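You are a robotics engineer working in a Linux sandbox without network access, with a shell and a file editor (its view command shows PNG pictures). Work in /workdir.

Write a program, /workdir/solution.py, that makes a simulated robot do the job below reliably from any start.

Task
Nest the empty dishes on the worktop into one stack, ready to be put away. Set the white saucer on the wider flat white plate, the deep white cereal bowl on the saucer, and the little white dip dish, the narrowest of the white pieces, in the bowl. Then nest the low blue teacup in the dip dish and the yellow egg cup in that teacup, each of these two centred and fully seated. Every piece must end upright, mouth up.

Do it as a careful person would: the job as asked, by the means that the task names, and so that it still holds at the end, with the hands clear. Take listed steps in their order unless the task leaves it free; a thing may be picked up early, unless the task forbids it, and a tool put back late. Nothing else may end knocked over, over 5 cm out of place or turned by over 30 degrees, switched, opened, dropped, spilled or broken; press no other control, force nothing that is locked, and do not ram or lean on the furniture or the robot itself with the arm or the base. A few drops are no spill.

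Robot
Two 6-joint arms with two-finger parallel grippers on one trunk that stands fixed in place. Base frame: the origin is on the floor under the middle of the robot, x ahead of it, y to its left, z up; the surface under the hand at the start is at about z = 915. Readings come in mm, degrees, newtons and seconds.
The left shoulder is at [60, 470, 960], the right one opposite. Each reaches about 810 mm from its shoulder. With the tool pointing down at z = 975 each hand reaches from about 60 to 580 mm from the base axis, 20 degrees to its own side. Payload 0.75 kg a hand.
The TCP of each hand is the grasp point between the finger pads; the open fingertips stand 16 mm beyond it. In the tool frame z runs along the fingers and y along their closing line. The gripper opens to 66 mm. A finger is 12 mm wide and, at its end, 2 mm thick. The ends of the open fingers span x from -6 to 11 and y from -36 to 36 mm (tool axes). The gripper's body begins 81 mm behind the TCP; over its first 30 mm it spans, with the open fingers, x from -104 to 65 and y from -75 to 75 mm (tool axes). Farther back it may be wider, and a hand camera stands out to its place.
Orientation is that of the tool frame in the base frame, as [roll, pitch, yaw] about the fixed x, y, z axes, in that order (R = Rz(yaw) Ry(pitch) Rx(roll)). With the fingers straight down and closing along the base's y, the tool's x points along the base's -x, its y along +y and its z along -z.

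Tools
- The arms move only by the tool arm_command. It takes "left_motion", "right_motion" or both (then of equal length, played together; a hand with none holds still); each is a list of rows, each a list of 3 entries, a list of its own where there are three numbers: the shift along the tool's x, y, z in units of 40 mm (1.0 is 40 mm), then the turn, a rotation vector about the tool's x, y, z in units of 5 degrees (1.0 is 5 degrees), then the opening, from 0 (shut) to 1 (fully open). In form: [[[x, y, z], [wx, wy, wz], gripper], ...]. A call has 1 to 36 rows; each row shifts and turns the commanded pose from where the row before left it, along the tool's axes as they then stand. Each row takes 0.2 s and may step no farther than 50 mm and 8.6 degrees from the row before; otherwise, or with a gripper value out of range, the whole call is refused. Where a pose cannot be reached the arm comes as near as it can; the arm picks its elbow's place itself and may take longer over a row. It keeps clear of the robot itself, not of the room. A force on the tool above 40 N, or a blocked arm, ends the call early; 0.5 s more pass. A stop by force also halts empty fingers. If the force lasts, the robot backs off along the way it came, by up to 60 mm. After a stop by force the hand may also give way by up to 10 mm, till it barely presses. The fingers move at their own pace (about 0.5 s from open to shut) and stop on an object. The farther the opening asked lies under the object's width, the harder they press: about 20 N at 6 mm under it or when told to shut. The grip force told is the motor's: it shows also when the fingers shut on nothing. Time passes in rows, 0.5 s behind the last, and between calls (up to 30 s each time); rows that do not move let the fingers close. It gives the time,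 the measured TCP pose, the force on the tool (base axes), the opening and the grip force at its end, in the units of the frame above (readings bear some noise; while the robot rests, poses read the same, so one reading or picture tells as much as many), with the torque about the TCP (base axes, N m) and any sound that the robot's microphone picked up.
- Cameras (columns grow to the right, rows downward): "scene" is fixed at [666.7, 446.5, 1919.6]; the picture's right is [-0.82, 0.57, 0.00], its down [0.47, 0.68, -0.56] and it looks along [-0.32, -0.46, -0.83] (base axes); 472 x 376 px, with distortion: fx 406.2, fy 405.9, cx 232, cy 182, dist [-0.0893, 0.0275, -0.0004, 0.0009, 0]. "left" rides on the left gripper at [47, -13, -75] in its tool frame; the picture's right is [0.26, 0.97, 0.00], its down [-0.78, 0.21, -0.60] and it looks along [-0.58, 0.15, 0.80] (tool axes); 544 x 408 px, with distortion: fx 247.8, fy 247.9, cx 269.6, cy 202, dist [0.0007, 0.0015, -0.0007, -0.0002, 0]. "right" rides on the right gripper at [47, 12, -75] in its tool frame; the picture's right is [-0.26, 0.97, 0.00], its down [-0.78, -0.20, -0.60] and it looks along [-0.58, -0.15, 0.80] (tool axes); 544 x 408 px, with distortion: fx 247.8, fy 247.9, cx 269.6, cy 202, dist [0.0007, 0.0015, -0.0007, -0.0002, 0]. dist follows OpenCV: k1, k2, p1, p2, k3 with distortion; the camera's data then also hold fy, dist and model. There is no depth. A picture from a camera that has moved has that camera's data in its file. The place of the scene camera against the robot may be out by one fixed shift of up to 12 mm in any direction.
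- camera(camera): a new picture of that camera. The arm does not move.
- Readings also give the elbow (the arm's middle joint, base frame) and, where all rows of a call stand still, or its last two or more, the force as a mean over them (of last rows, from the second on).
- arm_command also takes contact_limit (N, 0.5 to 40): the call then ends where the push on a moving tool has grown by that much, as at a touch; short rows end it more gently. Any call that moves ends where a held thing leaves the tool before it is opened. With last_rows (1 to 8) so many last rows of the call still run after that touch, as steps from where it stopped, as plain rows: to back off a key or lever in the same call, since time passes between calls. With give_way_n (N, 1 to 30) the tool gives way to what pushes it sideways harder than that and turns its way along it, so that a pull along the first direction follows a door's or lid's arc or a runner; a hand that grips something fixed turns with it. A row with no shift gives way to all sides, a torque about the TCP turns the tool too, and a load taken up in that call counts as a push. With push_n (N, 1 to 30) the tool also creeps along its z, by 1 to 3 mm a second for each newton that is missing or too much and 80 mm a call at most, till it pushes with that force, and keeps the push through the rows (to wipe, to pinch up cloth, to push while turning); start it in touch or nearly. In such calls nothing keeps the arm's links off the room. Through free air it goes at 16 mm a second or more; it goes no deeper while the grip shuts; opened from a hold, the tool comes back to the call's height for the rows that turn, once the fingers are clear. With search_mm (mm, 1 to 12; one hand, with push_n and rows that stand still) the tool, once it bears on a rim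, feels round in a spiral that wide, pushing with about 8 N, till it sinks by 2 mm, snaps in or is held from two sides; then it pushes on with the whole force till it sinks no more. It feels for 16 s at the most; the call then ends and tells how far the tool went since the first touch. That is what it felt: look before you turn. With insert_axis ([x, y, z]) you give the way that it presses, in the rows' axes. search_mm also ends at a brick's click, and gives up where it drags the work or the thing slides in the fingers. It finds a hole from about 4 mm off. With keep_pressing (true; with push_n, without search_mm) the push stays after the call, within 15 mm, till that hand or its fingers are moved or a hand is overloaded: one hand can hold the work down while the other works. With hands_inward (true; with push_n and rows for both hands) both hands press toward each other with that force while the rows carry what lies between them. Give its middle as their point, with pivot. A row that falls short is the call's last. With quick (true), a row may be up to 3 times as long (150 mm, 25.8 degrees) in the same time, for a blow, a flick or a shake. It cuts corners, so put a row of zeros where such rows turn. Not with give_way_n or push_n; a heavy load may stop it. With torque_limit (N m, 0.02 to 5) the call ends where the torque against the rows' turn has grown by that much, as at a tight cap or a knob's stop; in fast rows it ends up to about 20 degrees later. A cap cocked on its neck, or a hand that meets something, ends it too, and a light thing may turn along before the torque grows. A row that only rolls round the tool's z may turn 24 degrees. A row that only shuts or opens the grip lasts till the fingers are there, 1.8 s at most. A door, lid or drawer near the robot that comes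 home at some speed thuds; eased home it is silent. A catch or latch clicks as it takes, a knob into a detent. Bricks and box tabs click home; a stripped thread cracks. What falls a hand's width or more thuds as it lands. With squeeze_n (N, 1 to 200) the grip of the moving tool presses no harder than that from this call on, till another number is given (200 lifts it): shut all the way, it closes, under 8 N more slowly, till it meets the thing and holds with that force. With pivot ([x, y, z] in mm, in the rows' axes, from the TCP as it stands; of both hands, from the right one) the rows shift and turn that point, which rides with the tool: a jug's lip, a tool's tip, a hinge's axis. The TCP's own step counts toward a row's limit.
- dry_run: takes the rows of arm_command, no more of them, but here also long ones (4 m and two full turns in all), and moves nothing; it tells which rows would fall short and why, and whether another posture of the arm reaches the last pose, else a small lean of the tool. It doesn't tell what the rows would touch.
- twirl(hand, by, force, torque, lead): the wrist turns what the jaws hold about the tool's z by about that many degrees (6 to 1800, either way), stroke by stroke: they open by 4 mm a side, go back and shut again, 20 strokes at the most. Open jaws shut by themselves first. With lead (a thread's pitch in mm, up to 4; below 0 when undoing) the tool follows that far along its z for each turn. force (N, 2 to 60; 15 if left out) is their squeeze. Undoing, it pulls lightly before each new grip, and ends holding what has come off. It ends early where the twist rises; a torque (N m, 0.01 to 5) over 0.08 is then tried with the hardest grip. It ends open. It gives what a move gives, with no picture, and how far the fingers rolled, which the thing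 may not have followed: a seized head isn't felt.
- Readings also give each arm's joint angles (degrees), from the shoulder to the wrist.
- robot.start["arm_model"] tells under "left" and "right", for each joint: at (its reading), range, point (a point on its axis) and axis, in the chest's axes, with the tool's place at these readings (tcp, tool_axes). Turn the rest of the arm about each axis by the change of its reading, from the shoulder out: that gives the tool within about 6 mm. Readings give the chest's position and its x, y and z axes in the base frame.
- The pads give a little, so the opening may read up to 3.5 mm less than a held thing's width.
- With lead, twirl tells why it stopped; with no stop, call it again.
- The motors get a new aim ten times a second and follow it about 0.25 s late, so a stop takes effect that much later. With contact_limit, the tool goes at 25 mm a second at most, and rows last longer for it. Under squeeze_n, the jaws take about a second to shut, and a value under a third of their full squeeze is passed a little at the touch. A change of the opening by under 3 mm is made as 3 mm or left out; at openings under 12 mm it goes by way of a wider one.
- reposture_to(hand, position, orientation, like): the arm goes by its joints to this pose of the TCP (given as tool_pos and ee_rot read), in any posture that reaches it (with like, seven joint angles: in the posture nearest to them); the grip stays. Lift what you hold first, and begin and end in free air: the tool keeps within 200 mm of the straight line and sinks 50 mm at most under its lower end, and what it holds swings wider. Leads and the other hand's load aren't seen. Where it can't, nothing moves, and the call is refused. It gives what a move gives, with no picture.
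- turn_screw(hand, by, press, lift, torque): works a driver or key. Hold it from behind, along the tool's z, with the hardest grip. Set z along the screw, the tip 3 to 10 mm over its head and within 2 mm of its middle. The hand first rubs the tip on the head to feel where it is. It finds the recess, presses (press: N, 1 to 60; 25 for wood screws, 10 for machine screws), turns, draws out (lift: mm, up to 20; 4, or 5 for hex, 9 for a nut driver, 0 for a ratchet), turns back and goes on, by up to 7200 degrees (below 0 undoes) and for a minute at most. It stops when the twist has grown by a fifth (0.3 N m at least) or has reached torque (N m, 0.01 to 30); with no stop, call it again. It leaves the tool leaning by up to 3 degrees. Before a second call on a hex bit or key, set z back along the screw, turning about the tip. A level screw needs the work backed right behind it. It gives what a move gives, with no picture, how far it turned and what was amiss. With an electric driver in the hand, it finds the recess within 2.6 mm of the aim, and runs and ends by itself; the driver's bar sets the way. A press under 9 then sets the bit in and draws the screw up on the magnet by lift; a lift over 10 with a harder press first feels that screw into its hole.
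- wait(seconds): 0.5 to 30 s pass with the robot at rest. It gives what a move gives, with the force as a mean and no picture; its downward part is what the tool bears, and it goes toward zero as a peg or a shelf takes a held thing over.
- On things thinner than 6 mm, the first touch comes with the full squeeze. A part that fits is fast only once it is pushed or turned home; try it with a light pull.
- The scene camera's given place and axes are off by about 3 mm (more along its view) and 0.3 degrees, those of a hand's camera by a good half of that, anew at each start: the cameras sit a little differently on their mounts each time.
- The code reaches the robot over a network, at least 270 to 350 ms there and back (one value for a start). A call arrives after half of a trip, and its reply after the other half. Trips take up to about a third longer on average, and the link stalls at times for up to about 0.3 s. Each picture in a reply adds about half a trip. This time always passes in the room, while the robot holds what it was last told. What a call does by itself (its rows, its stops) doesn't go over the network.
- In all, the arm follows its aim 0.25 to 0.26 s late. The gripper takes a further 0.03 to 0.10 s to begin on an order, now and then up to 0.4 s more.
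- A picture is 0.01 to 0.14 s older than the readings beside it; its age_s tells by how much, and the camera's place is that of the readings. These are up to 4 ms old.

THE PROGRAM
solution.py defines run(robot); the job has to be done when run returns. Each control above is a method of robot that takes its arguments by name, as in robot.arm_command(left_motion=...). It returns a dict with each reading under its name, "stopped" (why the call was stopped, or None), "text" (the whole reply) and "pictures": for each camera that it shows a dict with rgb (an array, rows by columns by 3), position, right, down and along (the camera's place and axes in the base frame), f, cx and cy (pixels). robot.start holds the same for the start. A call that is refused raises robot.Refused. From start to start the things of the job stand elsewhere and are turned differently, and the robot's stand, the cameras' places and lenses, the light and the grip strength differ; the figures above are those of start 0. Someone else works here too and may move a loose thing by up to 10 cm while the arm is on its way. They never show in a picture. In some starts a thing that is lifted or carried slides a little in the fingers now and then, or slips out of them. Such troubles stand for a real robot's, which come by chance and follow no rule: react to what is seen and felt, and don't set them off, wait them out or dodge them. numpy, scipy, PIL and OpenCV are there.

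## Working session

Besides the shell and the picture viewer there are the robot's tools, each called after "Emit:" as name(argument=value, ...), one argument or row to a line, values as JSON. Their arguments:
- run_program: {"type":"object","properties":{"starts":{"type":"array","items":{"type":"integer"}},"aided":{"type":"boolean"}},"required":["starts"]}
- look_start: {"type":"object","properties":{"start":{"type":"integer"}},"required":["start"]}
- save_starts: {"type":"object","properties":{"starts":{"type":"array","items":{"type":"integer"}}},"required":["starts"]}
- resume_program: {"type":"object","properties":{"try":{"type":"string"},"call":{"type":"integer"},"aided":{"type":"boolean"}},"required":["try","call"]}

Start 0 reads:
clock: 0.0
left_tool_pos: [300.4, 470.2, 1160.9]
left_ee_rot: [-179.9, -0.5, 179.9]
left_ft_force: [-0.8, -0.5, -0.9]
left_moment: [-0.01, -0.07, 0.01]
left_grip_width: 66.0
left_grip_force: 0.0
left_joint angles: [-0.1, -19.0, 0.0, 90.0, 0.1, 109.5, -0.2]
left_elbow: [19.0, 469.9, 1262.9]
right_tool_pos: [272.3, -226.6, 1164.6]
right_ee_rot: [-179.8, -0.4, 180.0]
right_ft_force: [-0.1, -0.1, 0.2]
right_moment: [0.02, 0.03, 0.01]
right_grip_width: 66.0
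right_grip_force: 0.0
right_joint angles: [48.8, -3.3, 0.0, 73.5, 0.2, 110.2, 48.8]
right_elbow: [88.1, -437.8, 1262.9]
chest position: [-0.1, 0.0, 959.8]
chest axes: [[1.0, 0.0, 0.0], [0.0, 1.0, 0.0], [0.0, 0.0, 1.0]]
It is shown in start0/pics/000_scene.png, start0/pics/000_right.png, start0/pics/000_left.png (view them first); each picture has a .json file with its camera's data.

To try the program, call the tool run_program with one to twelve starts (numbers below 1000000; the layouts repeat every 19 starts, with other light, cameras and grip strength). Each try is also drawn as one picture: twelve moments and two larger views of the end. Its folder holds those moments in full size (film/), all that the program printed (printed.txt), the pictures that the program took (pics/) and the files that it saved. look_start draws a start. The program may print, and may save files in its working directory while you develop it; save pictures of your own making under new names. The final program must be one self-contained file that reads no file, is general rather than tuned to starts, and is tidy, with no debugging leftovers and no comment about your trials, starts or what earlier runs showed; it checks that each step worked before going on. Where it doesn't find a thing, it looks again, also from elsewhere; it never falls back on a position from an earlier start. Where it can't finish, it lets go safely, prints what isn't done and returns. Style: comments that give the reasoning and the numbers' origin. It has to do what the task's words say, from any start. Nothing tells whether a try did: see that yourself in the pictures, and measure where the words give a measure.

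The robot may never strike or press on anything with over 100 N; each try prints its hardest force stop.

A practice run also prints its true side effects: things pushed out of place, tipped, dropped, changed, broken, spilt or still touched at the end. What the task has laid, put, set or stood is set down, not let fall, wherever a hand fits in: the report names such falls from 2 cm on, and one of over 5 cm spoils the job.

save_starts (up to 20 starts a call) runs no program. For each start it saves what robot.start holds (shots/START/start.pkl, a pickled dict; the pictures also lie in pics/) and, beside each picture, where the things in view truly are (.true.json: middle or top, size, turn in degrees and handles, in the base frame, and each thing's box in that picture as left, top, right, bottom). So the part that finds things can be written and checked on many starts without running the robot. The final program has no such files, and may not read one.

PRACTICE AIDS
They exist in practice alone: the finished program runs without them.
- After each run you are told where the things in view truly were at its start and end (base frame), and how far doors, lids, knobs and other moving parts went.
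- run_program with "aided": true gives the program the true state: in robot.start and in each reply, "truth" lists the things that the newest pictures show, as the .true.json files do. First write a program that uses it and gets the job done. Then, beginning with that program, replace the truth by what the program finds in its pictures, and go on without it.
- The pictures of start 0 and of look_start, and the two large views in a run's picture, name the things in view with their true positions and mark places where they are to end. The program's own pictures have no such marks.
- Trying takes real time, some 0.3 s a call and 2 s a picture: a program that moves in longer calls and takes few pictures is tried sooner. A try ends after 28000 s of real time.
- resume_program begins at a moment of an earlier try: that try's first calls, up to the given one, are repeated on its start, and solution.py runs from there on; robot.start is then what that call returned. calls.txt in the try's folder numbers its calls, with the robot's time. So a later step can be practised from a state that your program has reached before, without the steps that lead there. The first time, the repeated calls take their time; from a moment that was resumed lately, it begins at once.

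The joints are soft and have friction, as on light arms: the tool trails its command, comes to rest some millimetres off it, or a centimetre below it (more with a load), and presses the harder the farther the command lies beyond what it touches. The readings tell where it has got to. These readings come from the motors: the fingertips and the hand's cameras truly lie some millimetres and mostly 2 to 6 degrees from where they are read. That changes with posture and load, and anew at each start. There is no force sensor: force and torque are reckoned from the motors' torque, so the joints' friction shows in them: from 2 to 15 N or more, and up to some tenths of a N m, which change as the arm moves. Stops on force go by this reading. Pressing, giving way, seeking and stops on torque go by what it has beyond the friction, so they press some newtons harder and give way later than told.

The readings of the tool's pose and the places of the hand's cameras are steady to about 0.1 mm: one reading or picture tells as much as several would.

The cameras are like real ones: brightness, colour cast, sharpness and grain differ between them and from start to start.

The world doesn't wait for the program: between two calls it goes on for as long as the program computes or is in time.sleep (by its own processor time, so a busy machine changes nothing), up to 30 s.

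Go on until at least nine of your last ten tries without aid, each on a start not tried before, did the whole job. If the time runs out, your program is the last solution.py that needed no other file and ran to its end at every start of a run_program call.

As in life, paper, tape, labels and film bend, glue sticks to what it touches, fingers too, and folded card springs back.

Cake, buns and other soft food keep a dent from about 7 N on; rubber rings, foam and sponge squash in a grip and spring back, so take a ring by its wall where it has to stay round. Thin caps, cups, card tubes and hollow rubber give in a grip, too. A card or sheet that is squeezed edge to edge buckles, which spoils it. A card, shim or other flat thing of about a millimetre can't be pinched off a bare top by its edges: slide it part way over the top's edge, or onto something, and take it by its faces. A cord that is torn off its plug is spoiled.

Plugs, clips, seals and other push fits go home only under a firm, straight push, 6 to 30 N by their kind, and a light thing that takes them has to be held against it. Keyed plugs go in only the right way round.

```bash
cd /workdir; ls -laR . | head -50; cat start0/pics/*.json; nproc; free -g; python3 -V; python3 -c "import cv2, scipy, numpy; print(cv2.__version__, scipy.__version__, numpy.__version__)"; pip list 2>/dev/null
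```

```text
.:
total 16
drwxr-xr-x  4 agent agent 4096 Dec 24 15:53 .
drwxr-xr-x 22 root  root  4096 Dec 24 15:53 ..
drwxr-xr-x  2 agent agent 4096 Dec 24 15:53 pics
drwxr-xr-x  3 agent agent 4096 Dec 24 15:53 start0

./pics:
total 8
drwxr-xr-x 2 agent agent 4096 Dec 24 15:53 .
drwxr-xr-x 4 agent agent 4096 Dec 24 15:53 ..

./start0:
total 12
drwxr-xr-x 3 agent agent 4096 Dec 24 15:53 .
drwxr-xr-x 4 agent agent 4096 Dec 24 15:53 ..
drwxr-xr-x 2 agent agent 4096 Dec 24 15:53 pics

./start0/pics:
total 888
drwxr-xr-x 2 agent agent   4096 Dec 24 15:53 .
drwxr-xr-x 3 agent agent   4096 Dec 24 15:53 ..
-rw-r--r-- 1 agent agent    275 Jan  1  1970 000_left.json
-rw-r--r-- 1 agent agent 288479 Jan  1  1970 000_left.png
-rw-r--r-- 1 agent agent    278 Jan  1  1970 000_right.json
-rw-r--r-- 1 agent agent 317563 Jan  1  1970 000_right.png
-rw-r--r-- 1 agent agent    275 Jan  1  1970 000_scene.json
-rw-r--r-- 1 agent agent 275322 Jan  1  1970 000_scene.png
{"position": [253.9, 457.1, 1236.0], "right": [-0.2552, 0.9669, 0.0008], "down": [0.7806, 0.2056, 0.5902], "along": [0.5705, 0.1512, -0.8073], "f": 247.8, "cx": 269.6, "cy": 202.0, "fy": 247.9, "dist": [0.0007, 0.0015, -0.0007, -0.0002, 0], "model": "radial", "age_s": 0.044}{"position": [228.0, -214.9, 1240.8], "right": [0.2554, 0.9669, -0.0049], "down": [0.7793, -0.2029, 0.5928], "along": [0.5722, -0.1553, -0.8053], "f": 247.8, "cx": 269.6, "cy": 202.0, "fy": 247.9, "dist": [0.0007, 0.0015, -0.0007, -0.0002, 0], "model": "radial", "age_s": 0.041}{"position": [666.7, 446.5, 1919.6], "right": [-0.8225, 0.5688, 0.0], "down": [0.4705, 0.6803, -0.5619], "along": [-0.3196, -0.4621, -0.8272], "f": 406.2, "cx": 232.0, "cy": 182.0, "fy": 405.9, "dist": [-0.0893, 0.0275, -0.0004, 0.0009, 0], "model": "radial", "age_s": 0.069}2
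               total        used        free      shared  buff/cache   available
Mem:               3           0           3           0           0           3
Swap:              0           0           0
Python 3.13.15
4.12.0 1.16.1 2.3.5
```

View /workdir/start0/pics/000_scene.png

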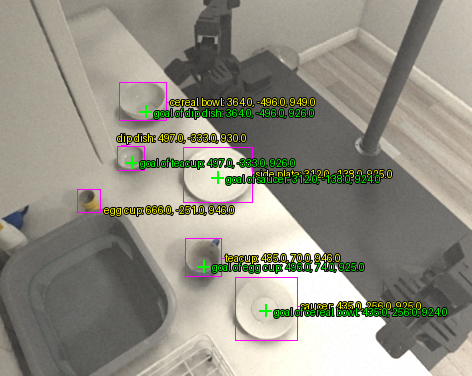

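View /workdir/start0/pics/000_right.png

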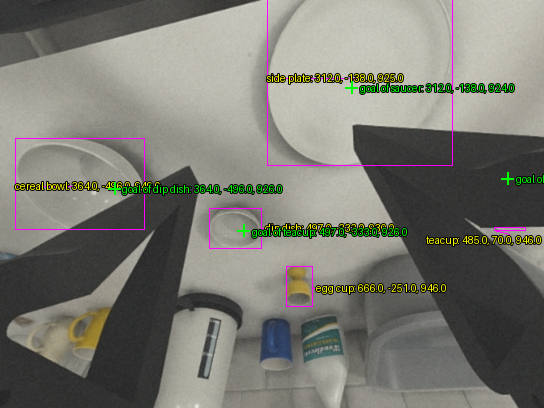

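View /workdir/start0/pics/000_left.png

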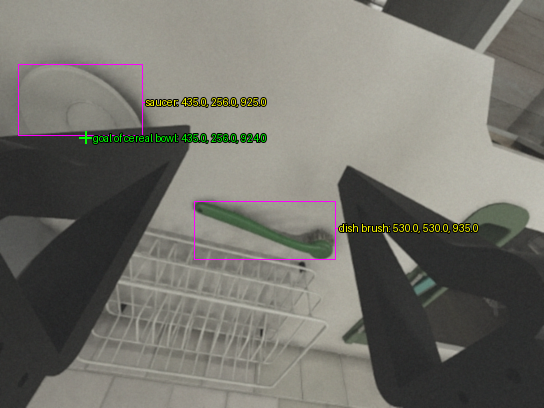

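Emit:
save_starts(
  starts=[0,1,2,3,4,5,6,7,8,9,10,11,12,13,14,15,16,17,18],
)

```text
shots/0: start.pkl, pics/000_scene.true.json, pics/000_right.true.json, pics/000_left.true.json
shots/1: start.pkl, pics/000_scene.true.json, pics/000_right.true.json, pics/000_left.true.json
shots/2: start.pkl, pics/000_scene.true.json, pics/000_right.true.json, pics/000_left.true.json
shots/3: start.pkl, pics/000_scene.true.json, pics/000_right.true.json, pics/000_left.true.json
shots/4: start.pkl, pics/000_scene.true.json, pics/000_right.true.json, pics/000_left.true.json
shots/5: start.pkl, pics/000_scene.true.json, pics/000_right.true.json, pics/000_left.true.json
shots/6: start.pkl, pics/000_scene.true.json, pics/000_right.true.json, pics/000_left.true.json
shots/7: start.pkl, pics/000_scene.true.json, pics/000_right.true.json, pics/000_left.true.json
shots/8: start.pkl, pics/000_scene.true.json, pics/000_right.true.json, pics/000_left.true.json
shots/9: start.pkl, pics/000_scene.true.json, pics/000_right.true.json, pics/000_left.true.json
shots/10: start.pkl, pics/000_scene.true.json, pics/000_right.true.json, pics/000_left.true.json
shots/11: start.pkl, pics/000_scene.true.json, pics/000_right.true.json, pics/000_left.true.json
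shots/12: start.pkl, pics/000_scene.true.json, pics/000_right.true.json, pics/000_left.true.json
shots/13: start.pkl, pics/000_scene.true.json, pics/000_right.true.json, pics/000_left.true.json
shots/14: start.pkl, pics/000_scene.true.json, pics/000_right.true.json, pics/000_left.true.json
shots/15: start.pkl, pics/000_scene.true.json, pics/000_right.true.json, pics/000_left.true.json
shots/16: start.pkl, pics/000_scene.true.json, pics/000_right.true.json, pics/000_left.true.json
shots/17: start.pkl, pics/000_scene.true.json, pics/000_right.true.json, pics/000_left.true.json
shots/18: start.pkl, pics/000_scene.true.json, pics/000_right.true.json, pics/000_left.true.json
```

```bash
cd /workdir; ls shots/0 shots/0/pics; cat shots/0/pics/000_scene.true.json; echo; python3 -c "
import pickle, numpy as np
s=pickle.load(open('shots/0/start.pkl','rb'))
for k,v in s.items():
    if k=='pictures':
        for c,p in v.items():
            print(c,{a:(b if a!='rgb' else b.shape) for a,b in p.items()})
    else: print(k,repr(v))
"
```

```text
shots/0:
pics
start.pkl

shots/0/pics:
000_left.json
000_left.png
000_left.true.json
000_right.json
000_right.png
000_right.true.json
000_scene.json
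000_scene.png
000_scene.true.json
{"time_s": 0.0, "things": [{"name": "saucer", "centre": [435.0, 256.0, 925.0], "size": [150.0, 148.0, 20.0], "yaw": 111.0, "tilt": 0, "foot_top_z": [915.0, 935.0], "box": [235, 277, 297, 340]}, {"name": "side plate", "centre": [312.0, -138.0, 925.0], "size": [200.0, 197.0, 20.0], "yaw": 7.0, "tilt": 0, "foot_top_z": [915.0, 935.0], "box": [183, 147, 252, 202]}, {"name": "cereal bowl", "centre": [364.0, -496.0, 949.0], "size": [150.0, 148.0, 68.0], "yaw": -12.0, "tilt": 0, "foot_top_z": [915.0, 983.0], "box": [119, 82, 166, 120]}, {"name": "dip dish", "centre": [497.0, -333.0, 930.0], "size": [85.0, 83.0, 30.0], "yaw": 86.0, "tilt": 0, "foot_top_z": [915.0, 945.0], "box": [117, 146, 144, 170]}, {"name": "teacup", "centre": [485.0, 70.0, 946.0], "size": [112.0, 86.0, 62.0], "yaw": -159.0, "tilt": 0, "foot_top_z": [915.0, 977.0], "handles": [[436.0, 51.0, 955.0]], "box": [185, 238, 221, 276]}, {"name": "egg cup", "centre": [666.0, -251.0, 946.0], "size": [50.0, 50.0, 62.0], "yaw": -85.0, "tilt": 0, "foot_top_z": [915.0, 977.0], "box": [77, 189, 100, 212]}, {"name": "dish brush", "centre": [530.0, 530.0, 935.0], "size": [250.0, 50.0, 39.0], "yaw": 88.0, "tilt": 0, "foot_top_z": [915.0, 954.0], "handles": [[528.0, 465.0, 928.0]]}]}
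stopped None
text 'clock: 0.0\nleft_tool_pos: [300.4, 470.2, 1160.9]\nleft_ee_rot: [-179.9, -0.5, 179.9]\nleft_ft_force: [-0.8, -0.5, -0.9]\nleft_moment: [-0.01, -0.07, 0.01]\nleft_grip_width: 66.0\nleft_grip_force: 0.0\nleft_joint angles: [-0.1, -19.0, 0.0, 90.0, 0.1, 109.5, -0.2]\nleft_elbow: [19.0, 469.9, 1262.9]\nright_tool_pos: [272.3, -226.6, 1164.6]\nright_ee_rot: [-179.8, -0.4, 180.0]\nright_ft_force: [-0.1, -0.1, 0.2]\nright_moment: [0.02, 0.03, 0.01]\nright_grip_width: 66.0\nright_grip_force: 0.0\nright_joint angles: [48.8, -3.3, 0.0, 73.5, 0.2, 110.2, 48.8]\nright_elbow: [88.1, -437.8, 1262.9]\nchest position: [-0.1, 0.0, 959.8]\nchest axes: [[1.0, 0.0, 0.0], [0.0, 1.0, 0.0], [0.0, 0.0, 1.0]]'
clock 0.0
left_tool_pos [300.4, 470.2, 1160.9]
left_ee_rot [-179.9, -0.5, 179.9]
left_ft_force [-0.8, -0.5, -0.9]
left_moment [-0.01, -0.07, 0.01]
left_grip_width 66.0
left_grip_force 0.0
left_joint angles [-0.1, -19.0, 0.0, 90.0, 0.1, 109.5, -0.2]
left_elbow [19.0, 469.9, 1262.9]
right_tool_pos [272.3, -226.6, 1164.6]
right_ee_rot [-179.8, -0.4, 180.0]
right_ft_force [-0.1, -0.1, 0.2]
right_moment [0.02, 0.03, 0.01]
right_grip_width 66.0
right_grip_force 0.0
right_joint angles [48.8, -3.3, 0.0, 73.5, 0.2, 110.2, 48.8]
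right_elbow [88.1, -437.8, 1262.9]
chest position [-0.1, 0.0, 959.8]
chest axes [[1.0, 0.0, 0.0], [0.0, 1.0, 0.0], [0.0, 0.0, 1.0]]
scene {'position': array([ 666.7,  446.5, 1919.6]), 'right': array([-0.8225,  0.5688,  0.    ]), 'down': array([ 0.4705,  0.6803, -0.5619]), 'along': array([-0.3196, -0.4621, -0.8272]), 'f': 406.2, 'cx': 232.0, 'cy': 182.0, 'fy': 405.9, 'dist': array([-0.0893,  0.0275, -0.0004,  0.0009,  0.    ]), 'model': 'radial', 'age_s': 0.069, 'rgb': (376, 472, 3)}
right {'position': array([ 228. , -214.9, 1240.8]), 'right': array([ 0.2554,  0.9669, -0.0049]), 'down': array([ 0.7793, -0.2029,  0.5928]), 'along': array([ 0.5722, -0.1553, -0.8053]), 'f': 247.8, 'cx': 269.6, 'cy': 202.0, 'fy': 247.9, 'dist': array([ 0.0007,  0.0015, -0.0007, -0.0002,  0.    ]), 'model': 'radial', 'age_s': 0.041, 'rgb': (408, 544, 3)}
left {'position': array([ 253.9,  457.1, 1236. ]), 'right': array([-2.552e-01,  9.669e-01,  8.000e-04]), 'down': array([0.7806, 0.2056, 0.5902]), 'along': array([ 0.5705,  0.1512, -0.8073]), 'f': 247.8, 'cx': 269.6, 'cy': 202.0, 'fy': 247.9, 'dist': array([ 0.0007,  0.0015, -0.0007, -0.0002,  0.    ]), 'model': 'radial', 'age_s': 0.044, 'rgb': (408, 544, 3)}
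arm_model {'left': {'at': [-0.11, -19.0, 0.0, 89.99, 0.07, 109.53, -0.19], 'range': [[-175.0, 175.0], [-104.0, 70.0], [0.0, 0.0], [2.0, 178.0], [-175.0, 175.0], [-105.0, 126.0], [-175.0, 175.0]], 'point': [[60.0, 470.0, -48.1], [60.0, 470.0, 0.0], [60.0, 470.0, 0.0], [18.6, 469.9, 303.0], [207.7, 470.3, 368.2], [302.3, 470.5, 400.8], [301.3, 470.3, 296.0]], 'axis': [[0.0, 0.0, -1.0], [-0.0019, 1.0, 0.0], [0.0, 0.0, 0.0], [-0.0019, 1.0, 0.0], [-0.9455, -0.0018, -0.3257], [-0.0015, 1.0, -0.0012], [0.0091, 0.0012, 1.0]], 'slides': [False, False, False, False, False, False, False], 'tcp': [300.5, 470.2, 201.0], 'tool_axes': [[-1.0, 0.001, 0.0083], [0.001, 1.0, -0.0012], [-0.0083, -0.0012, -1.0]]}, 'right': {'at': [48.81, -3.31, 0.0, 73.54, 0.19, 110.2, 48.78], 'range': [[-175.0, 175.0], [-104.0, 70.0], [0.0, 0.0], [2.0, 178.0], [-175.0, 175.0], [-105.0, 126.0], [-175.0, 175.0]], 'point': [[60.0, -470.0, -48.0], [60.0, -470.0, 0.0], [60.0, -470.0, 0.0], [87.7, -438.3, 302.9], [211.7, -296.7, 370.6], [273.7, -225.9, 404.4], [272.9, -226.2, 299.7]], 'axis': [[0.0, 0.0, 1.0], [-0.7525, 0.6586, 0.0], [0.0, 0.0, 0.0], [-0.7525, 0.6586, 0.0], [0.6198, 0.7081, 0.3383], [-0.7533, 0.6577, 0.0032], [-0.0073, -0.0036, -1.0]], 'slides': [False, False, False, False, False, False, False], 'tcp': [272.3, -226.6, 204.7], 'tool_axes': [[-1.0, -0.0008, 0.0066], [-0.0008, 1.0, -0.0036], [-0.0066, -0.0036, -1.0]]}}
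```

```bash
cd /workdir; mkdir -p dev; cat > dev/mont.py <<'E'
import cv2, numpy as np, sys
def mont(ims, cols):
    h=max(i.shape[0] for i in ims); w=max(i.shape[1] for i in ims)
    rows=(len(ims)+cols-1)//cols
    M=np.zeros((rows*h,cols*w,3),np.uint8)
    for k,i in enumerate(ims):
        M[(k//cols)*h:(k//cols)*h+i.shape[0],(k%cols)*w:(k%cols)*w+i.shape[1]]=i
    return M
if __name__=='__main__':
    for n,rng in enumerate([range(0,9),range(9,19)]):
        ims=[]
        for s in rng:
            i=cv2.imread(f'shots/{s}/pics/000_scene.png'); cv2.putText(i,str(s),(5,20),0,0.7,(0,0,255),2); ims.append(i)
        cv2.imwrite(f'dev/scenes{n}.png',mont(ims,3 if n==0 else 4))
E
python3 dev/mont.py
```

```text
(no output)
```

View /workdir/dev/scenes0.png

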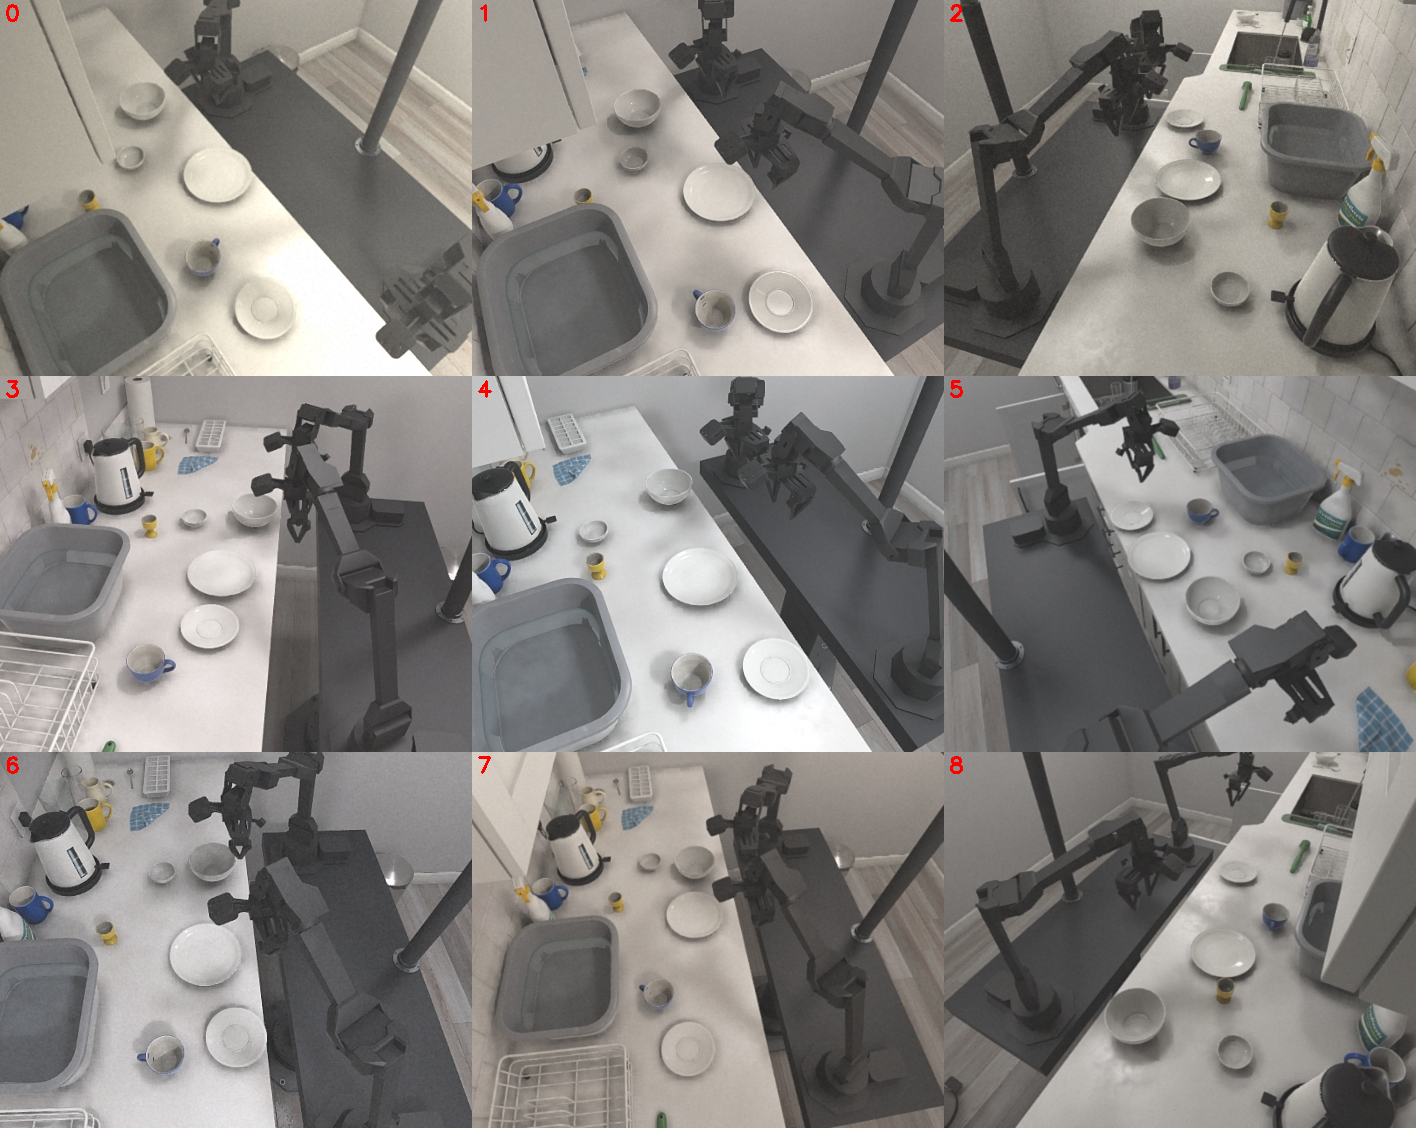

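View /workdir/dev/scenes1.png

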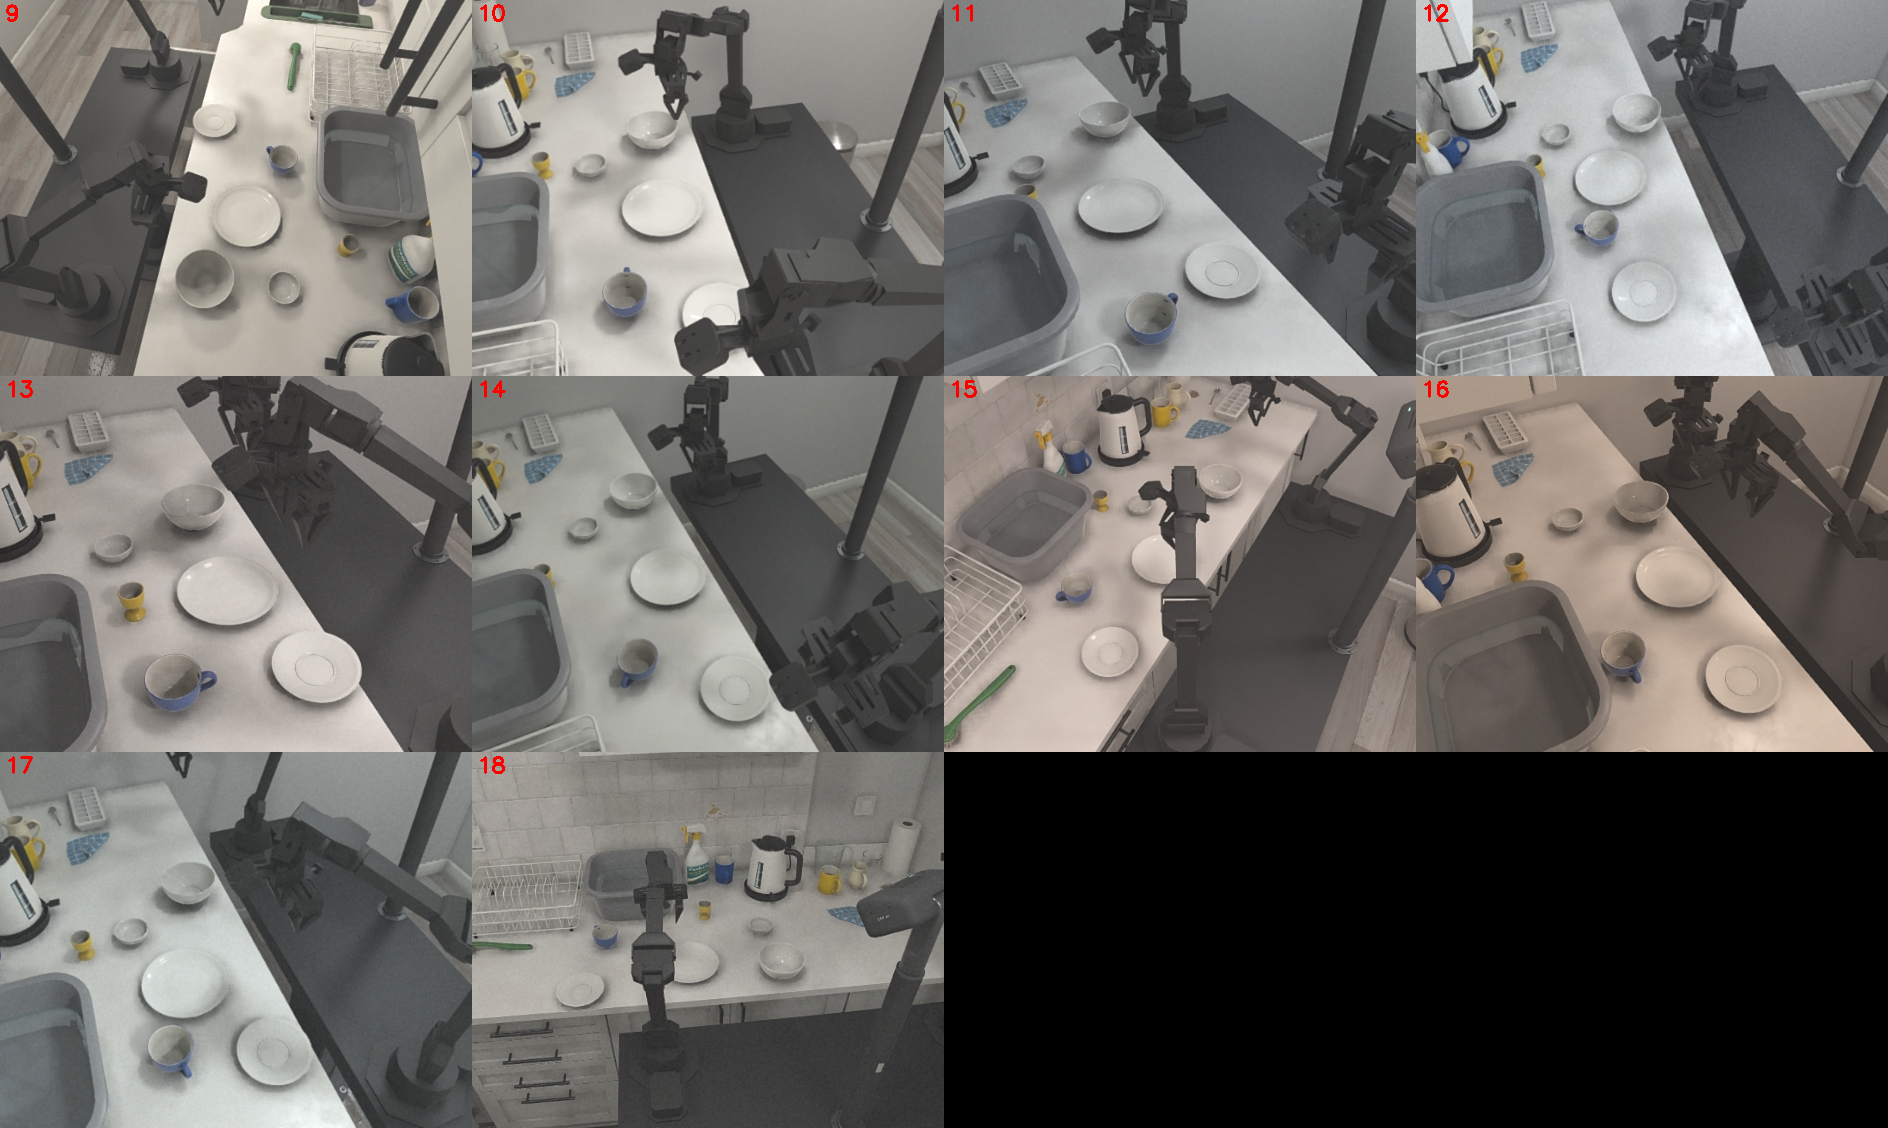

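```bash
cd /workdir; cat > dev/tab.py <<'E'
import pickle, json, numpy as np
np.set_printoptions(precision=2,suppress=True,linewidth=200)
for s in range(19):
    S=pickle.load(open(f'shots/{s}/start.pkl','rb'))
    T={}
    for c in ['scene','left','right']:
        for t in json.load(open(f'shots/{s}/pics/000_{c}.true.json'))['things']: T[t['name']]=t
    print(s,'L',S['left_tool_pos'],S['left_ee_rot'],'R',S['right_tool_pos'],S['right_ee_rot'], S['chest position'])
    p=S['pictures']['scene']; print('   cam',p['position'],p['along'],p['f'],p['rgb'].shape,p['dist'], 'hand f',S['pictures']['left']['f'],S['pictures']['right']['f'], S['pictures']['left']['rgb'].shape)
    print('   ',' | '.join(f"{n[:6]} {int(t['centre'][0])},{int(t['centre'][1])} {t['size'][0]:.0f}x{t['size'][2]:.0f} z{t['foot_top_z'][0]:.0f}"+(f" y{t['yaw']:.0f}" if n=='teacup' else '') for n,t in T.items()))
E
python3 dev/tab.py
```

```text
0 L [300.4, 470.2, 1160.9] [-179.9, -0.5, 179.9] R [272.3, -226.6, 1164.6] [-179.8, -0.4, 180.0] [-0.1, 0.0, 959.8]
   cam [ 666.7  446.5 1919.6] [-0.32 -0.46 -0.83] 406.2 (376, 472, 3) [-0.09  0.03 -0.    0.    0.  ] hand f 247.8 247.8 (408, 544, 3)
    saucer 435,256 150x20 z915 | side p 312,-138 200x20 z915 | cereal 364,-496 150x68 z915 | dip di 497,-333 85x30 z915 | teacup 485,70 112x62 z915 y-159 | egg cu 666,-251 50x62 z915 | dish b 530,530 250x39 z915
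1 L [301.7, 186.6, 1163.4] [179.4, -0.4, 179.9] R [265.8, -116.5, 1163.8] [-179.4, -0.2, 180.0] [0.0, -0.0, 959.9]
   cam [ 650.8  580.1 1813.1] [-0.28 -0.54 -0.8 ] 389.8 (376, 472, 3) [-0.09  0.03 -0.    0.    0.  ] hand f 247.8 247.8 (408, 544, 3)
    saucer 345,379 150x20 z915 | side p 321,39 200x20 z915 | cereal 409,-341 150x68 z915 | dip di 490,-172 85x30 z915 | teacup 501,327 112x62 z915 y-73 | egg cu 664,-84 50x62 z915
2 L [278.2, 83.5, 1163.2] [179.4, -0.3, -180.0] R [258.8, -131.3, 1164.3] [-179.5, -0.3, 180.0] [-0.1, 0.1, 959.9]
   cam [ 565.4 -831.9 1596.1] [-0.18  0.76 -0.62] 344.1 (376, 472, 3) [-0.09  0.03 -0.    0.    0.  ] hand f 247.8 247.8 (408, 544, 3)
    saucer 315,353 150x20 z915 | side p 408,-22 200x20 z915 | cereal 386,-251 150x68 z915 | dip di 577,-387 85x30 z915 | teacup 427,163 112x62 z915 y-161 | egg cu 674,-140 50x62 z915
3 L [275.6, 93.9, 1163.1] [179.4, -0.2, 179.9] R [256.4, -135.3, 1164.3] [-179.7, -0.2, 179.9] [-0.1, -0.0, 960.0]
   cam [ 316.3 1006.3 1844.3] [ 0.09 -0.76 -0.64] 470.4 (376, 472, 3) [-0.09  0.03 -0.    0.    0.  ] hand f 247.8 247.8 (408, 544, 3)
    saucer 472,218 150x20 z915 | side p 470,11 200x20 z915 | cereal 401,-270 150x68 z915 | dip di 598,-242 85x30 z915 | teacup 582,373 112x62 z915 y-176 | egg cu 727,-163 50x62 z915
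4 L [276.0, 90.5, 1163.0] [179.3, -0.3, 179.9] R [276.7, -88.6, 1162.6] [-179.3, -0.3, -179.9] [0.2, -0.2, 960.2]
   cam [ 711.4  637.  1745. ] [-0.28 -0.61 -0.74] 392.7 (376, 472, 3) [-0.09  0.03 -0.    0.    0.  ] hand f 247.8 247.8 (408, 544, 3)
    saucer 402,337 150x20 z915 | side p 449,23 200x20 z915 | cereal 402,-330 150x68 z915 | dip di 669,-256 85x30 z915 | teacup 590,300 112x62 z915 y63 | egg cu 695,-107 50x62 z915
5 L [291.0, 202.8, 1186.3] [179.6, -0.3, 179.9] R [300.5, -470.2, 1158.2] [179.9, -0.5, 179.8] [-0.2, 0.1, 960.2]
   cam [  50.9 -600.8 1793.3] [ 0.26  0.6  -0.76] 358.5 (376, 472, 3) [-0.09  0.03 -0.    0.    0.  ] hand f 247.8 247.8 (408, 544, 3)Traceback (most recent call last):
  File "/workdir/dev/tab.py", line 10, in <module>
    print('   ',' | '.join(f"{n[:6]} {int(t['centre'][0])},{int(t['centre'][1])} {t['size'][0]:.0f}x{t['size'][2]:.0f} z{t['foot_top_z'][0]:.0f}"+(f" y{t['yaw']:.0f}" if n=='teacup' else '') for n,t in T.items()))
                ~~~~~~~~~~^^^^^^^^^^^^^^^^^^^^^^^^^^^^^^^^^^^^^^^^^^^^^^^^^^^^^^^^^^^^^^^^^^^^^^^^^^^^^^^^^^^^^^^^^^^^^^^^^^^^^^^^^^^^^^^^^^^^^^^^^^^^^^^^^^^^^^^^^^^^^^^^^^^^^^^^^^^^^^^^^^^^^^^^^^^^^^^^^^^^^^^^^^
  File "/workdir/dev/tab.py", line 10, in <genexpr>
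    print('   ',' | '.join(f"{n[:6]} {int(t['centre'][0])},{int(t['centre'][1])} {t['size'][0]:.0f}x{t['size'][2]:.0f} z{t['foot_top_z'][0]:.0f}"+(f" y{t['yaw']:.0f}" if n=='teacup' else '') for n,t in T.items()))
                                                                                  ~^^^^^^^^
KeyError: 'size'
```

```bash
cd /workdir; cat > dev/tab.py <<'E'
import pickle, json, numpy as np
np.set_printoptions(precision=2,suppress=True,linewidth=200)
for s in range(19):
    S=pickle.load(open(f'shots/{s}/start.pkl','rb'))
    T={}
    for c in ['scene','left','right']:
        for t in json.load(open(f'shots/{s}/pics/000_{c}.true.json'))['things']:
            if 'size' in t: T[t['name']]=t
            elif c=='scene': print('   odd',t)
    p=S['pictures']['scene'];
    print(s,'L',np.round(S['left_tool_pos']),'R',np.round(S['right_tool_pos']),'cam',p['position'].round(),p['f'])
    print('   ',' | '.join(f"{n[:6]} {int(t['centre'][0])},{int(t['centre'][1])}"+(f" y{t['yaw']:.0f}" if n=='teacup' else '') for n,t in T.items()), set(t['foot_top_z'][0] for t in T.values()), [ (t['size'][0],t['size'][2]) for t in T.values()][:6]==[(150,20),(200,20),(150,68),(85,30),(112,62),(50,62)])
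E
python3 dev/tab.py
```

```text
0 L [ 300.  470. 1161.] R [ 272. -227. 1165.] cam [ 667.  446. 1920.] 406.2
    saucer 435,256 | side p 312,-138 | cereal 364,-496 | dip di 497,-333 | teacup 485,70 y-159 | egg cu 666,-251 | dish b 530,530 {915.0} True
1 L [ 302.  187. 1163.] R [ 266. -116. 1164.] cam [ 651.  580. 1813.] 389.8
    saucer 345,379 | side p 321,39 | cereal 409,-341 | dip di 490,-172 | teacup 501,327 y-73 | egg cu 664,-84 {915.0} True
2 L [ 278.   84. 1163.] R [ 259. -131. 1164.] cam [ 565. -832. 1596.] 344.1
    saucer 315,353 | side p 408,-22 | cereal 386,-251 | dip di 577,-387 | teacup 427,163 y-161 | egg cu 674,-140 {915.0} True
3 L [ 276.   94. 1163.] R [ 256. -135. 1164.] cam [ 316. 1006. 1844.] 470.4
    saucer 472,218 | side p 470,11 | cereal 401,-270 | dip di 598,-242 | teacup 582,373 y-176 | egg cu 727,-163 {915.0} True
4 L [ 276.   90. 1163.] R [ 277.  -89. 1163.] cam [ 711.  637. 1745.] 392.7
    saucer 402,337 | side p 449,23 | cereal 402,-330 | dip di 669,-256 | teacup 590,300 y63 | egg cu 695,-107 {915.0} True
   odd {'name': 'blue dish cloth', 'centre': [566.0, -586.0, 919.0], 'corners': [[631.0, -643.0, 916.0], [623.0, -498.0, 918.0], [490.0, -610.0, 925.0], [485.0, -655.0, 919.0]], 'top_z': 934.0, 'own_corners': [[584.0, -589.0, 917.0], [485.0, -655.0, 919.0], [631.0, -643.0, 916.0], [623.0, -498.0, 918.0]], 'lies_open': 0.73, 'box': [410, 308, 472, 381]}
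5 L [ 291.  203. 1186.] R [ 300. -470. 1158.] cam [  51. -601. 1793.] 358.5
    saucer 286,313 | side p 304,105 | cereal 363,-138 | dip di 564,-50 | teacup 508,207 y-31 | egg cu 661,-106 {915.0} True
6 L [ 272.  103. 1164.] R [ 304. -182. 1164.] cam [ 365.  499. 1800.] 361.5
    saucer 338,231 | side p 407,-8 | cereal 377,-322 | dip di 541,-315 | teacup 515,276 y0 | egg cu 685,-81 {915.0} True
7 L [ 278.   86. 1163.] R [ 258. -132. 1164.] cam [ 476.  563. 1865.] 325.0
    saucer 489,351 | side p 416,-102 | cereal 391,-316 | dip di 560,-372 | teacup 566,187 y-31 | egg cu 687,-178 {915.0} True
8 L [ 301.  470. 1161.] R [ 289. -206. 1165.] cam [ 649. -722. 1696.] 320.9
    saucer 381,340 | side p 480,-80 | cereal 373,-407 | dip di 624,-369 | teacup 585,110 y-84 | egg cu 541,-224 | dish b 580,580 {915.0} True
9 L [ 300.  470. 1162.] R [ 291. -301. 1165.] cam [ 502. -593. 1846.] 339.6
    saucer 326,157 | side p 480,-180 | cereal 400,-392 | dip di 604,-377 | teacup 560,16 y142 | egg cu 771,-242 | dish b 580,480 {915.0} True
10 L [ 300.  469. 1160.] R [ 307. -178. 1164.] cam [ 441.  695. 1733.] 450.0
    saucer 297,235 | side p 358,-91 | cereal 339,-372 | dip di 524,-287 | teacup 472,153 y-99 | egg cu 652,-301 | dish b 530,530 {915.0} True
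11 L [ 300.  469. 1158.] R [ 306. -178. 1164.] cam [ 692.  719. 1614.] 453.4
    saucer 321,223 | side p 420,-58 | cereal 324,-408 | dip di 576,-309 | teacup 494,276 y-158 | egg cu 614,-157 | dish b 530,630 {915.0} True
12 L [ 300.  470. 1160.] R [ 293. -199. 1164.] cam [ 630.  604. 1844.] 414.5
    saucer 530,224 | side p 530,-130 | cereal 401,-328 | dip di 654,-334 | teacup 604,45 y-16 | egg cu 730,-209 | dish b 630,530 {915.0} True
13 L [ 295.  197. 1164.] R [ 276.  -91. 1163.] cam [ 567.  707. 1573.] 470.4
    saucer 273,283 | side p 352,55 | cereal 346,-208 | dip di 547,-148 | teacup 497,262 y172 | egg cu 537,47 {915.0} True
14 L [ 300.  470. 1161.] R [ 255. -139. 1164.] cam [ 580.  644. 1755.] 411.2
    saucer 358,306 | side p 379,-50 | cereal 365,-399 | dip di 546,-321 | teacup 539,185 y44 | egg cu 685,-157 | dish b 580,580 {915.0} True
   odd {'name': 'blue dish cloth', 'centre': [566.0, -636.0, 919.0], 'corners': [[631.0, -693.0, 916.0], [623.0, -548.0, 918.0], [490.0, -660.0, 925.0], [485.0, -705.0, 919.0]], 'top_z': 934.0, 'own_corners': [[584.0, -639.0, 917.0], [485.0, -705.0, 919.0], [631.0, -693.0, 916.0], [623.0, -548.0, 918.0]], 'lies_open': 0.73, 'box': [241, 43, 289, 64]}
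   odd {'name': 'kettle switch', 'centre': [678.0, -344.0, 953.0], 'handles': [[673.0, -344.0, 957.0]], 'moves': 'turns', 'axis': [0.0, -1.0, 0.0], 'pivot': [717.0, -344.0, 953.0], 'now': 0.0, 'shut_open': [0.0, 14.0], 'box': [193, 74, 206, 81]}
15 L [ 257.  134. 1164.] R [ 301. -470. 1158.] cam [-120.  827. 2024.] 464.2
    saucer 327,396 | side p 365,49 | cereal 358,-320 | dip di 556,-112 | teacup 519,296 y62 | egg cu 672,-54 {915.0} True
16 L [ 278.   87. 1163.] R [ 267. -112. 1164.] cam [ 749.  620. 1696.] 426.7
    saucer 396,325 | side p 378,28 | cereal 349,-231 | dip di 546,-284 | teacup 589,198 y93 | egg cu 720,-155 {915.0} True
   odd {'name': 'blue dish cloth', 'centre': [616.0, -536.0, 919.0], 'corners': [[681.0, -593.0, 916.0], [673.0, -448.0, 918.0], [540.0, -560.0, 925.0], [535.0, -605.0, 919.0]], 'top_z': 934.0, 'own_corners': [[634.0, -539.0, 917.0], [535.0, -605.0, 919.0], [681.0, -593.0, 916.0], [673.0, -448.0, 918.0]], 'lies_open': 0.73, 'box': [66, 80, 110, 114]}
17 L [ 282.  214. 1164.] R [ 300. -470. 1158.] cam [ 563.  696. 1695.] 417.1
    saucer 345,342 | side p 463,114 | cereal 368,-183 | dip di 549,-81 | teacup 535,297 y106 | egg cu 670,-63 {915.0} True
   odd {'name': 'blue dish cloth', 'centre': [566.0, -286.0, 919.0], 'corners': [[631.0, -343.0, 916.0], [623.0, -198.0, 918.0], [490.0, -310.0, 925.0], [485.0, -355.0, 919.0]], 'top_z': 934.0, 'own_corners': [[584.0, -289.0, 917.0], [485.0, -355.0, 919.0], [631.0, -343.0, 916.0], [623.0, -198.0, 918.0]], 'lies_open': 0.73, 'box': [355, 154, 392, 175]}
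18 L [ 316.  440. 1165.] R [ 300. -469. 1158.] cam [-771.  458. 2006.] 470.4
    saucer 287,715 | side p 373,362 | cereal 306,68 | dip di 531,85 | teacup 521,648 y36 | egg cu 634,278 | ice cu 540,-520 | teaspo 655,-530 {915.0} True
```

```bash
cd /workdir; cat > solution.py <<'E'
import numpy as np, pickle, os, sys, time
from scipy.spatial.transform import Rotation as Rot
def pose(r,h): return np.array(r[h+'_tool_pos']), Rot.from_euler('xyz',r[h+'_ee_rot'],degrees=True).as_matrix()
def show(tag,r,h):
    print(tag, r['clock'], r[h+'_tool_pos'], r[h+'_ee_rot'], r[h+'_ft_force'], r[h+'_grip_width'], r[h+'_joint angles'], r['stopped'], list(r.get('pictures',{})))
def run(robot):
    print(os.getcwd(), os.listdir('.'), [a for a in dir(robot) if not a.startswith('_')])
    print(robot.start.get('truth'))
    z=[[0,0,0],[0,0,0],1]
    t=time.time()
    r=robot.arm_command(right_motion=[z]); print(r['text']); print(r.keys()); print(time.time()-t)
    for i in range(2):
        r=robot.arm_command(right_motion=[z]); show('zero',r,'right')
    for d in ([-1,0,0],[1,0,0],[0,1,0],[0,-1,0],[0,0,1],[0,0,-1],[0,0,.05],[0,0,.05],[0,0,.05],[0,0,.05],[-.05,0,0],[-.05,0,0],[-.05,0,0],[-.05,0,0],[0,.05,0],[0,.05,0],[0,.05,0],[0,.05,0]):
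        r=robot.arm_command(right_motion=[[d,[0,0,0],1]]); show(str(d),r,'right')
    r=robot.wait(seconds=1); show('wait',r,'right')
    t=time.time()
    r=robot.camera(camera='right'); print(r['text'], r.keys(), time.time()-t)
    r=robot.dry_run(right_motion=[[[-20,0,0],[0,0,0],1]]); print(r['text'], r.keys())
    print(os.path.exists('/workdir/dev'))
E
```

```text
(no output)
```

Emit:
run_program(
  starts=[0],
  aided=true,
)

```text
start 0: the program ran to its end; ended at 25 s after 24 calls; force stops 0; side effects: none; picture: runs/002_start0/film.png
truly, at the start (base frame, mm): saucer middle [435.0, 256.0, 925.0], turned 111.0 degrees; side plate middle [312.0, -138.0, 925.0], turned 7.0 degrees; cereal bowl middle [364.0, -496.0, 949.0], turned -12.0 degrees; dip dish middle [497.0, -333.0, 930.0], turned 86.0 degrees; teacup middle [485.0, 70.0, 946.0], turned -159.0 degrees; egg cup middle [666.0, -251.0, 946.0], turned -85.0 degrees; dish brush middle [530.0, 530.0, 935.0], turned 88.0 degrees
truly, at the end (base frame, mm): saucer middle [435.0, 256.0, 925.0], turned 111.0 degrees; side plate middle [312.0, -138.0, 925.0], turned 7.0 degrees; cereal bowl middle [364.0, -496.0, 949.0], turned -12.0 degrees; dip dish middle [497.0, -333.0, 930.0], turned 86.0 degrees; teacup middle [485.0, 70.0, 946.0], turned -159.0 degrees; egg cup middle [666.0, -251.0, 946.0], turned -85.0 degrees; dish brush middle [530.0, 530.0, 935.0], turned 88.0 degrees
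-1.0, 180.0] [10.1, 12.1, 12.5] 66.0 [49.0, -1.9, 0.0, 72.7, 0.3, 110.5, 49.0] None []
[0, 0, 1] 8.2 [275.5, -223.0, 1122.0] [-179.1, -1.1, -180.0] [9.8, 12.8, 8.5] 66.0 [48.8, -4.0, 0.0, 82.8, 0.3, 102.6, 48.8] None []
[0, 0, -1] 9.4 [271.7, -228.2, 1164.4] [179.9, -0.2, -180.0] [-9.4, -9.4, -12.9] 66.0 [48.6, -3.9, 0.0, 74.3, 0.3, 109.7, 48.7] None []
[0, 0, 0.05] 10.5 [272.2, -228.1, 1165.6] [179.9, -0.2, -180.0] [-0.5, 0.1, 4.8] 66.0 [48.6, -3.8, 0.0, 73.9, 0.3, 109.9, 48.6] None []
[0, 0, 0.05] 11.6 [272.7, -227.5, 1163.9] [179.8, -0.1, -180.0] [3.5, 5.0, 9.6] 66.0 [48.6, -3.8, 0.0, 74.2, 0.3, 109.5, 48.6] None []
[0, 0, 0.05] 12.6 [272.7, -227.3, 1160.9] [-180.0, -0.2, -180.0] [4.9, 4.6, 10.6] 66.0 [48.6, -3.8, 0.0, 74.8, 0.3, 109.1, 48.6] None []
[0, 0, 0.05] 13.6 [273.2, -227.0, 1158.6] [-180.0, -0.3, -180.0] [5.3, 5.4, 10.2] 66.0 [48.6, -3.8, 0.0, 75.3, 0.3, 108.7, 48.6] None []
[-0.05, 0, 0] 14.7 [273.9, -227.2, 1158.4] [-180.0, -0.3, -180.0] [3.7, 5.0, 8.6] 66.0 [48.5, -3.8, 0.0, 75.4, 0.3, 108.7, 48.5] None []
[-0.05, 0, 0] 15.8 [274.8, -228.2, 1158.0] [-180.0, -0.3, -180.0] [-4.5, -3.5, -1.9] 66.0 [48.2, -3.8, 0.0, 75.4, 0.3, 108.6, 48.3] None []
[-0.05, 0, 0] 16.8 [275.6, -228.4, 1157.9] [-180.0, -0.3, -180.0] [-7.9, -8.0, -7.1] 66.0 [48.0, -3.7, 0.0, 75.4, 0.3, 108.6, 48.1] None []
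[-0.05, 0, 0] 17.9 [278.4, -228.7, 1157.6] [-180.0, -0.3, -180.0] [-10.8, -9.7, -13.6] 66.0 [47.7, -3.4, 0.0, 75.0, 0.3, 108.6, 47.7] None []
[0, 0.05, 0] 18.9 [278.9, -227.5, 1157.5] [-180.0, -0.3, -179.9] [-9.2, -11.7, -12.1] 66.0 [47.8, -3.2, 0.0, 74.8, 0.3, 108.6, 47.8] None []
[0, 0.05, 0] 20.0 [279.4, -225.8, 1157.7] [-180.0, -0.3, -180.0] [-10.4, -11.5, -13.0] 66.0 [47.9, -2.9, 0.0, 74.5, 0.3, 108.6, 47.9] None []
[0, 0.05, 0] 21.1 [279.2, -223.5, 1157.8] [179.9, -0.3, -180.0] [-9.4, -11.1, -12.2] 66.0 [48.2, -2.6, 0.0, 74.1, 0.3, 108.6, 48.2] None []
[0, 0.05, 0] 22.1 [279.3, -221.2, 1157.8] [179.9, -0.2, -179.9] [-9.0, -11.0, -13.0] 66.0 [48.5, -2.3, 0.0, 73.8, 0.3, 108.6, 48.4] None []
wait 24.0 [279.4, -221.0, 1158.2] [179.9, -0.2, -179.9] [-7.7, -10.9, -10.7] 66.0 [48.5, -2.3, 0.0, 73.7, 0.3, 108.7, 48.5] None []
taken dict_keys(['stopped', 'text', 'taken', 'truth', 'pictures']) 1.2129302024841309
right hand would fall short: row 1 (row 1: joint 5 at its end (1 is at the shoulder); short by 641.0 mm and 0.0 degrees; no clear posture reaches the last pose from here) dict_keys(['stopped', 'text', 'right hand would fall short', 'truth', 'pictures'])
True
```

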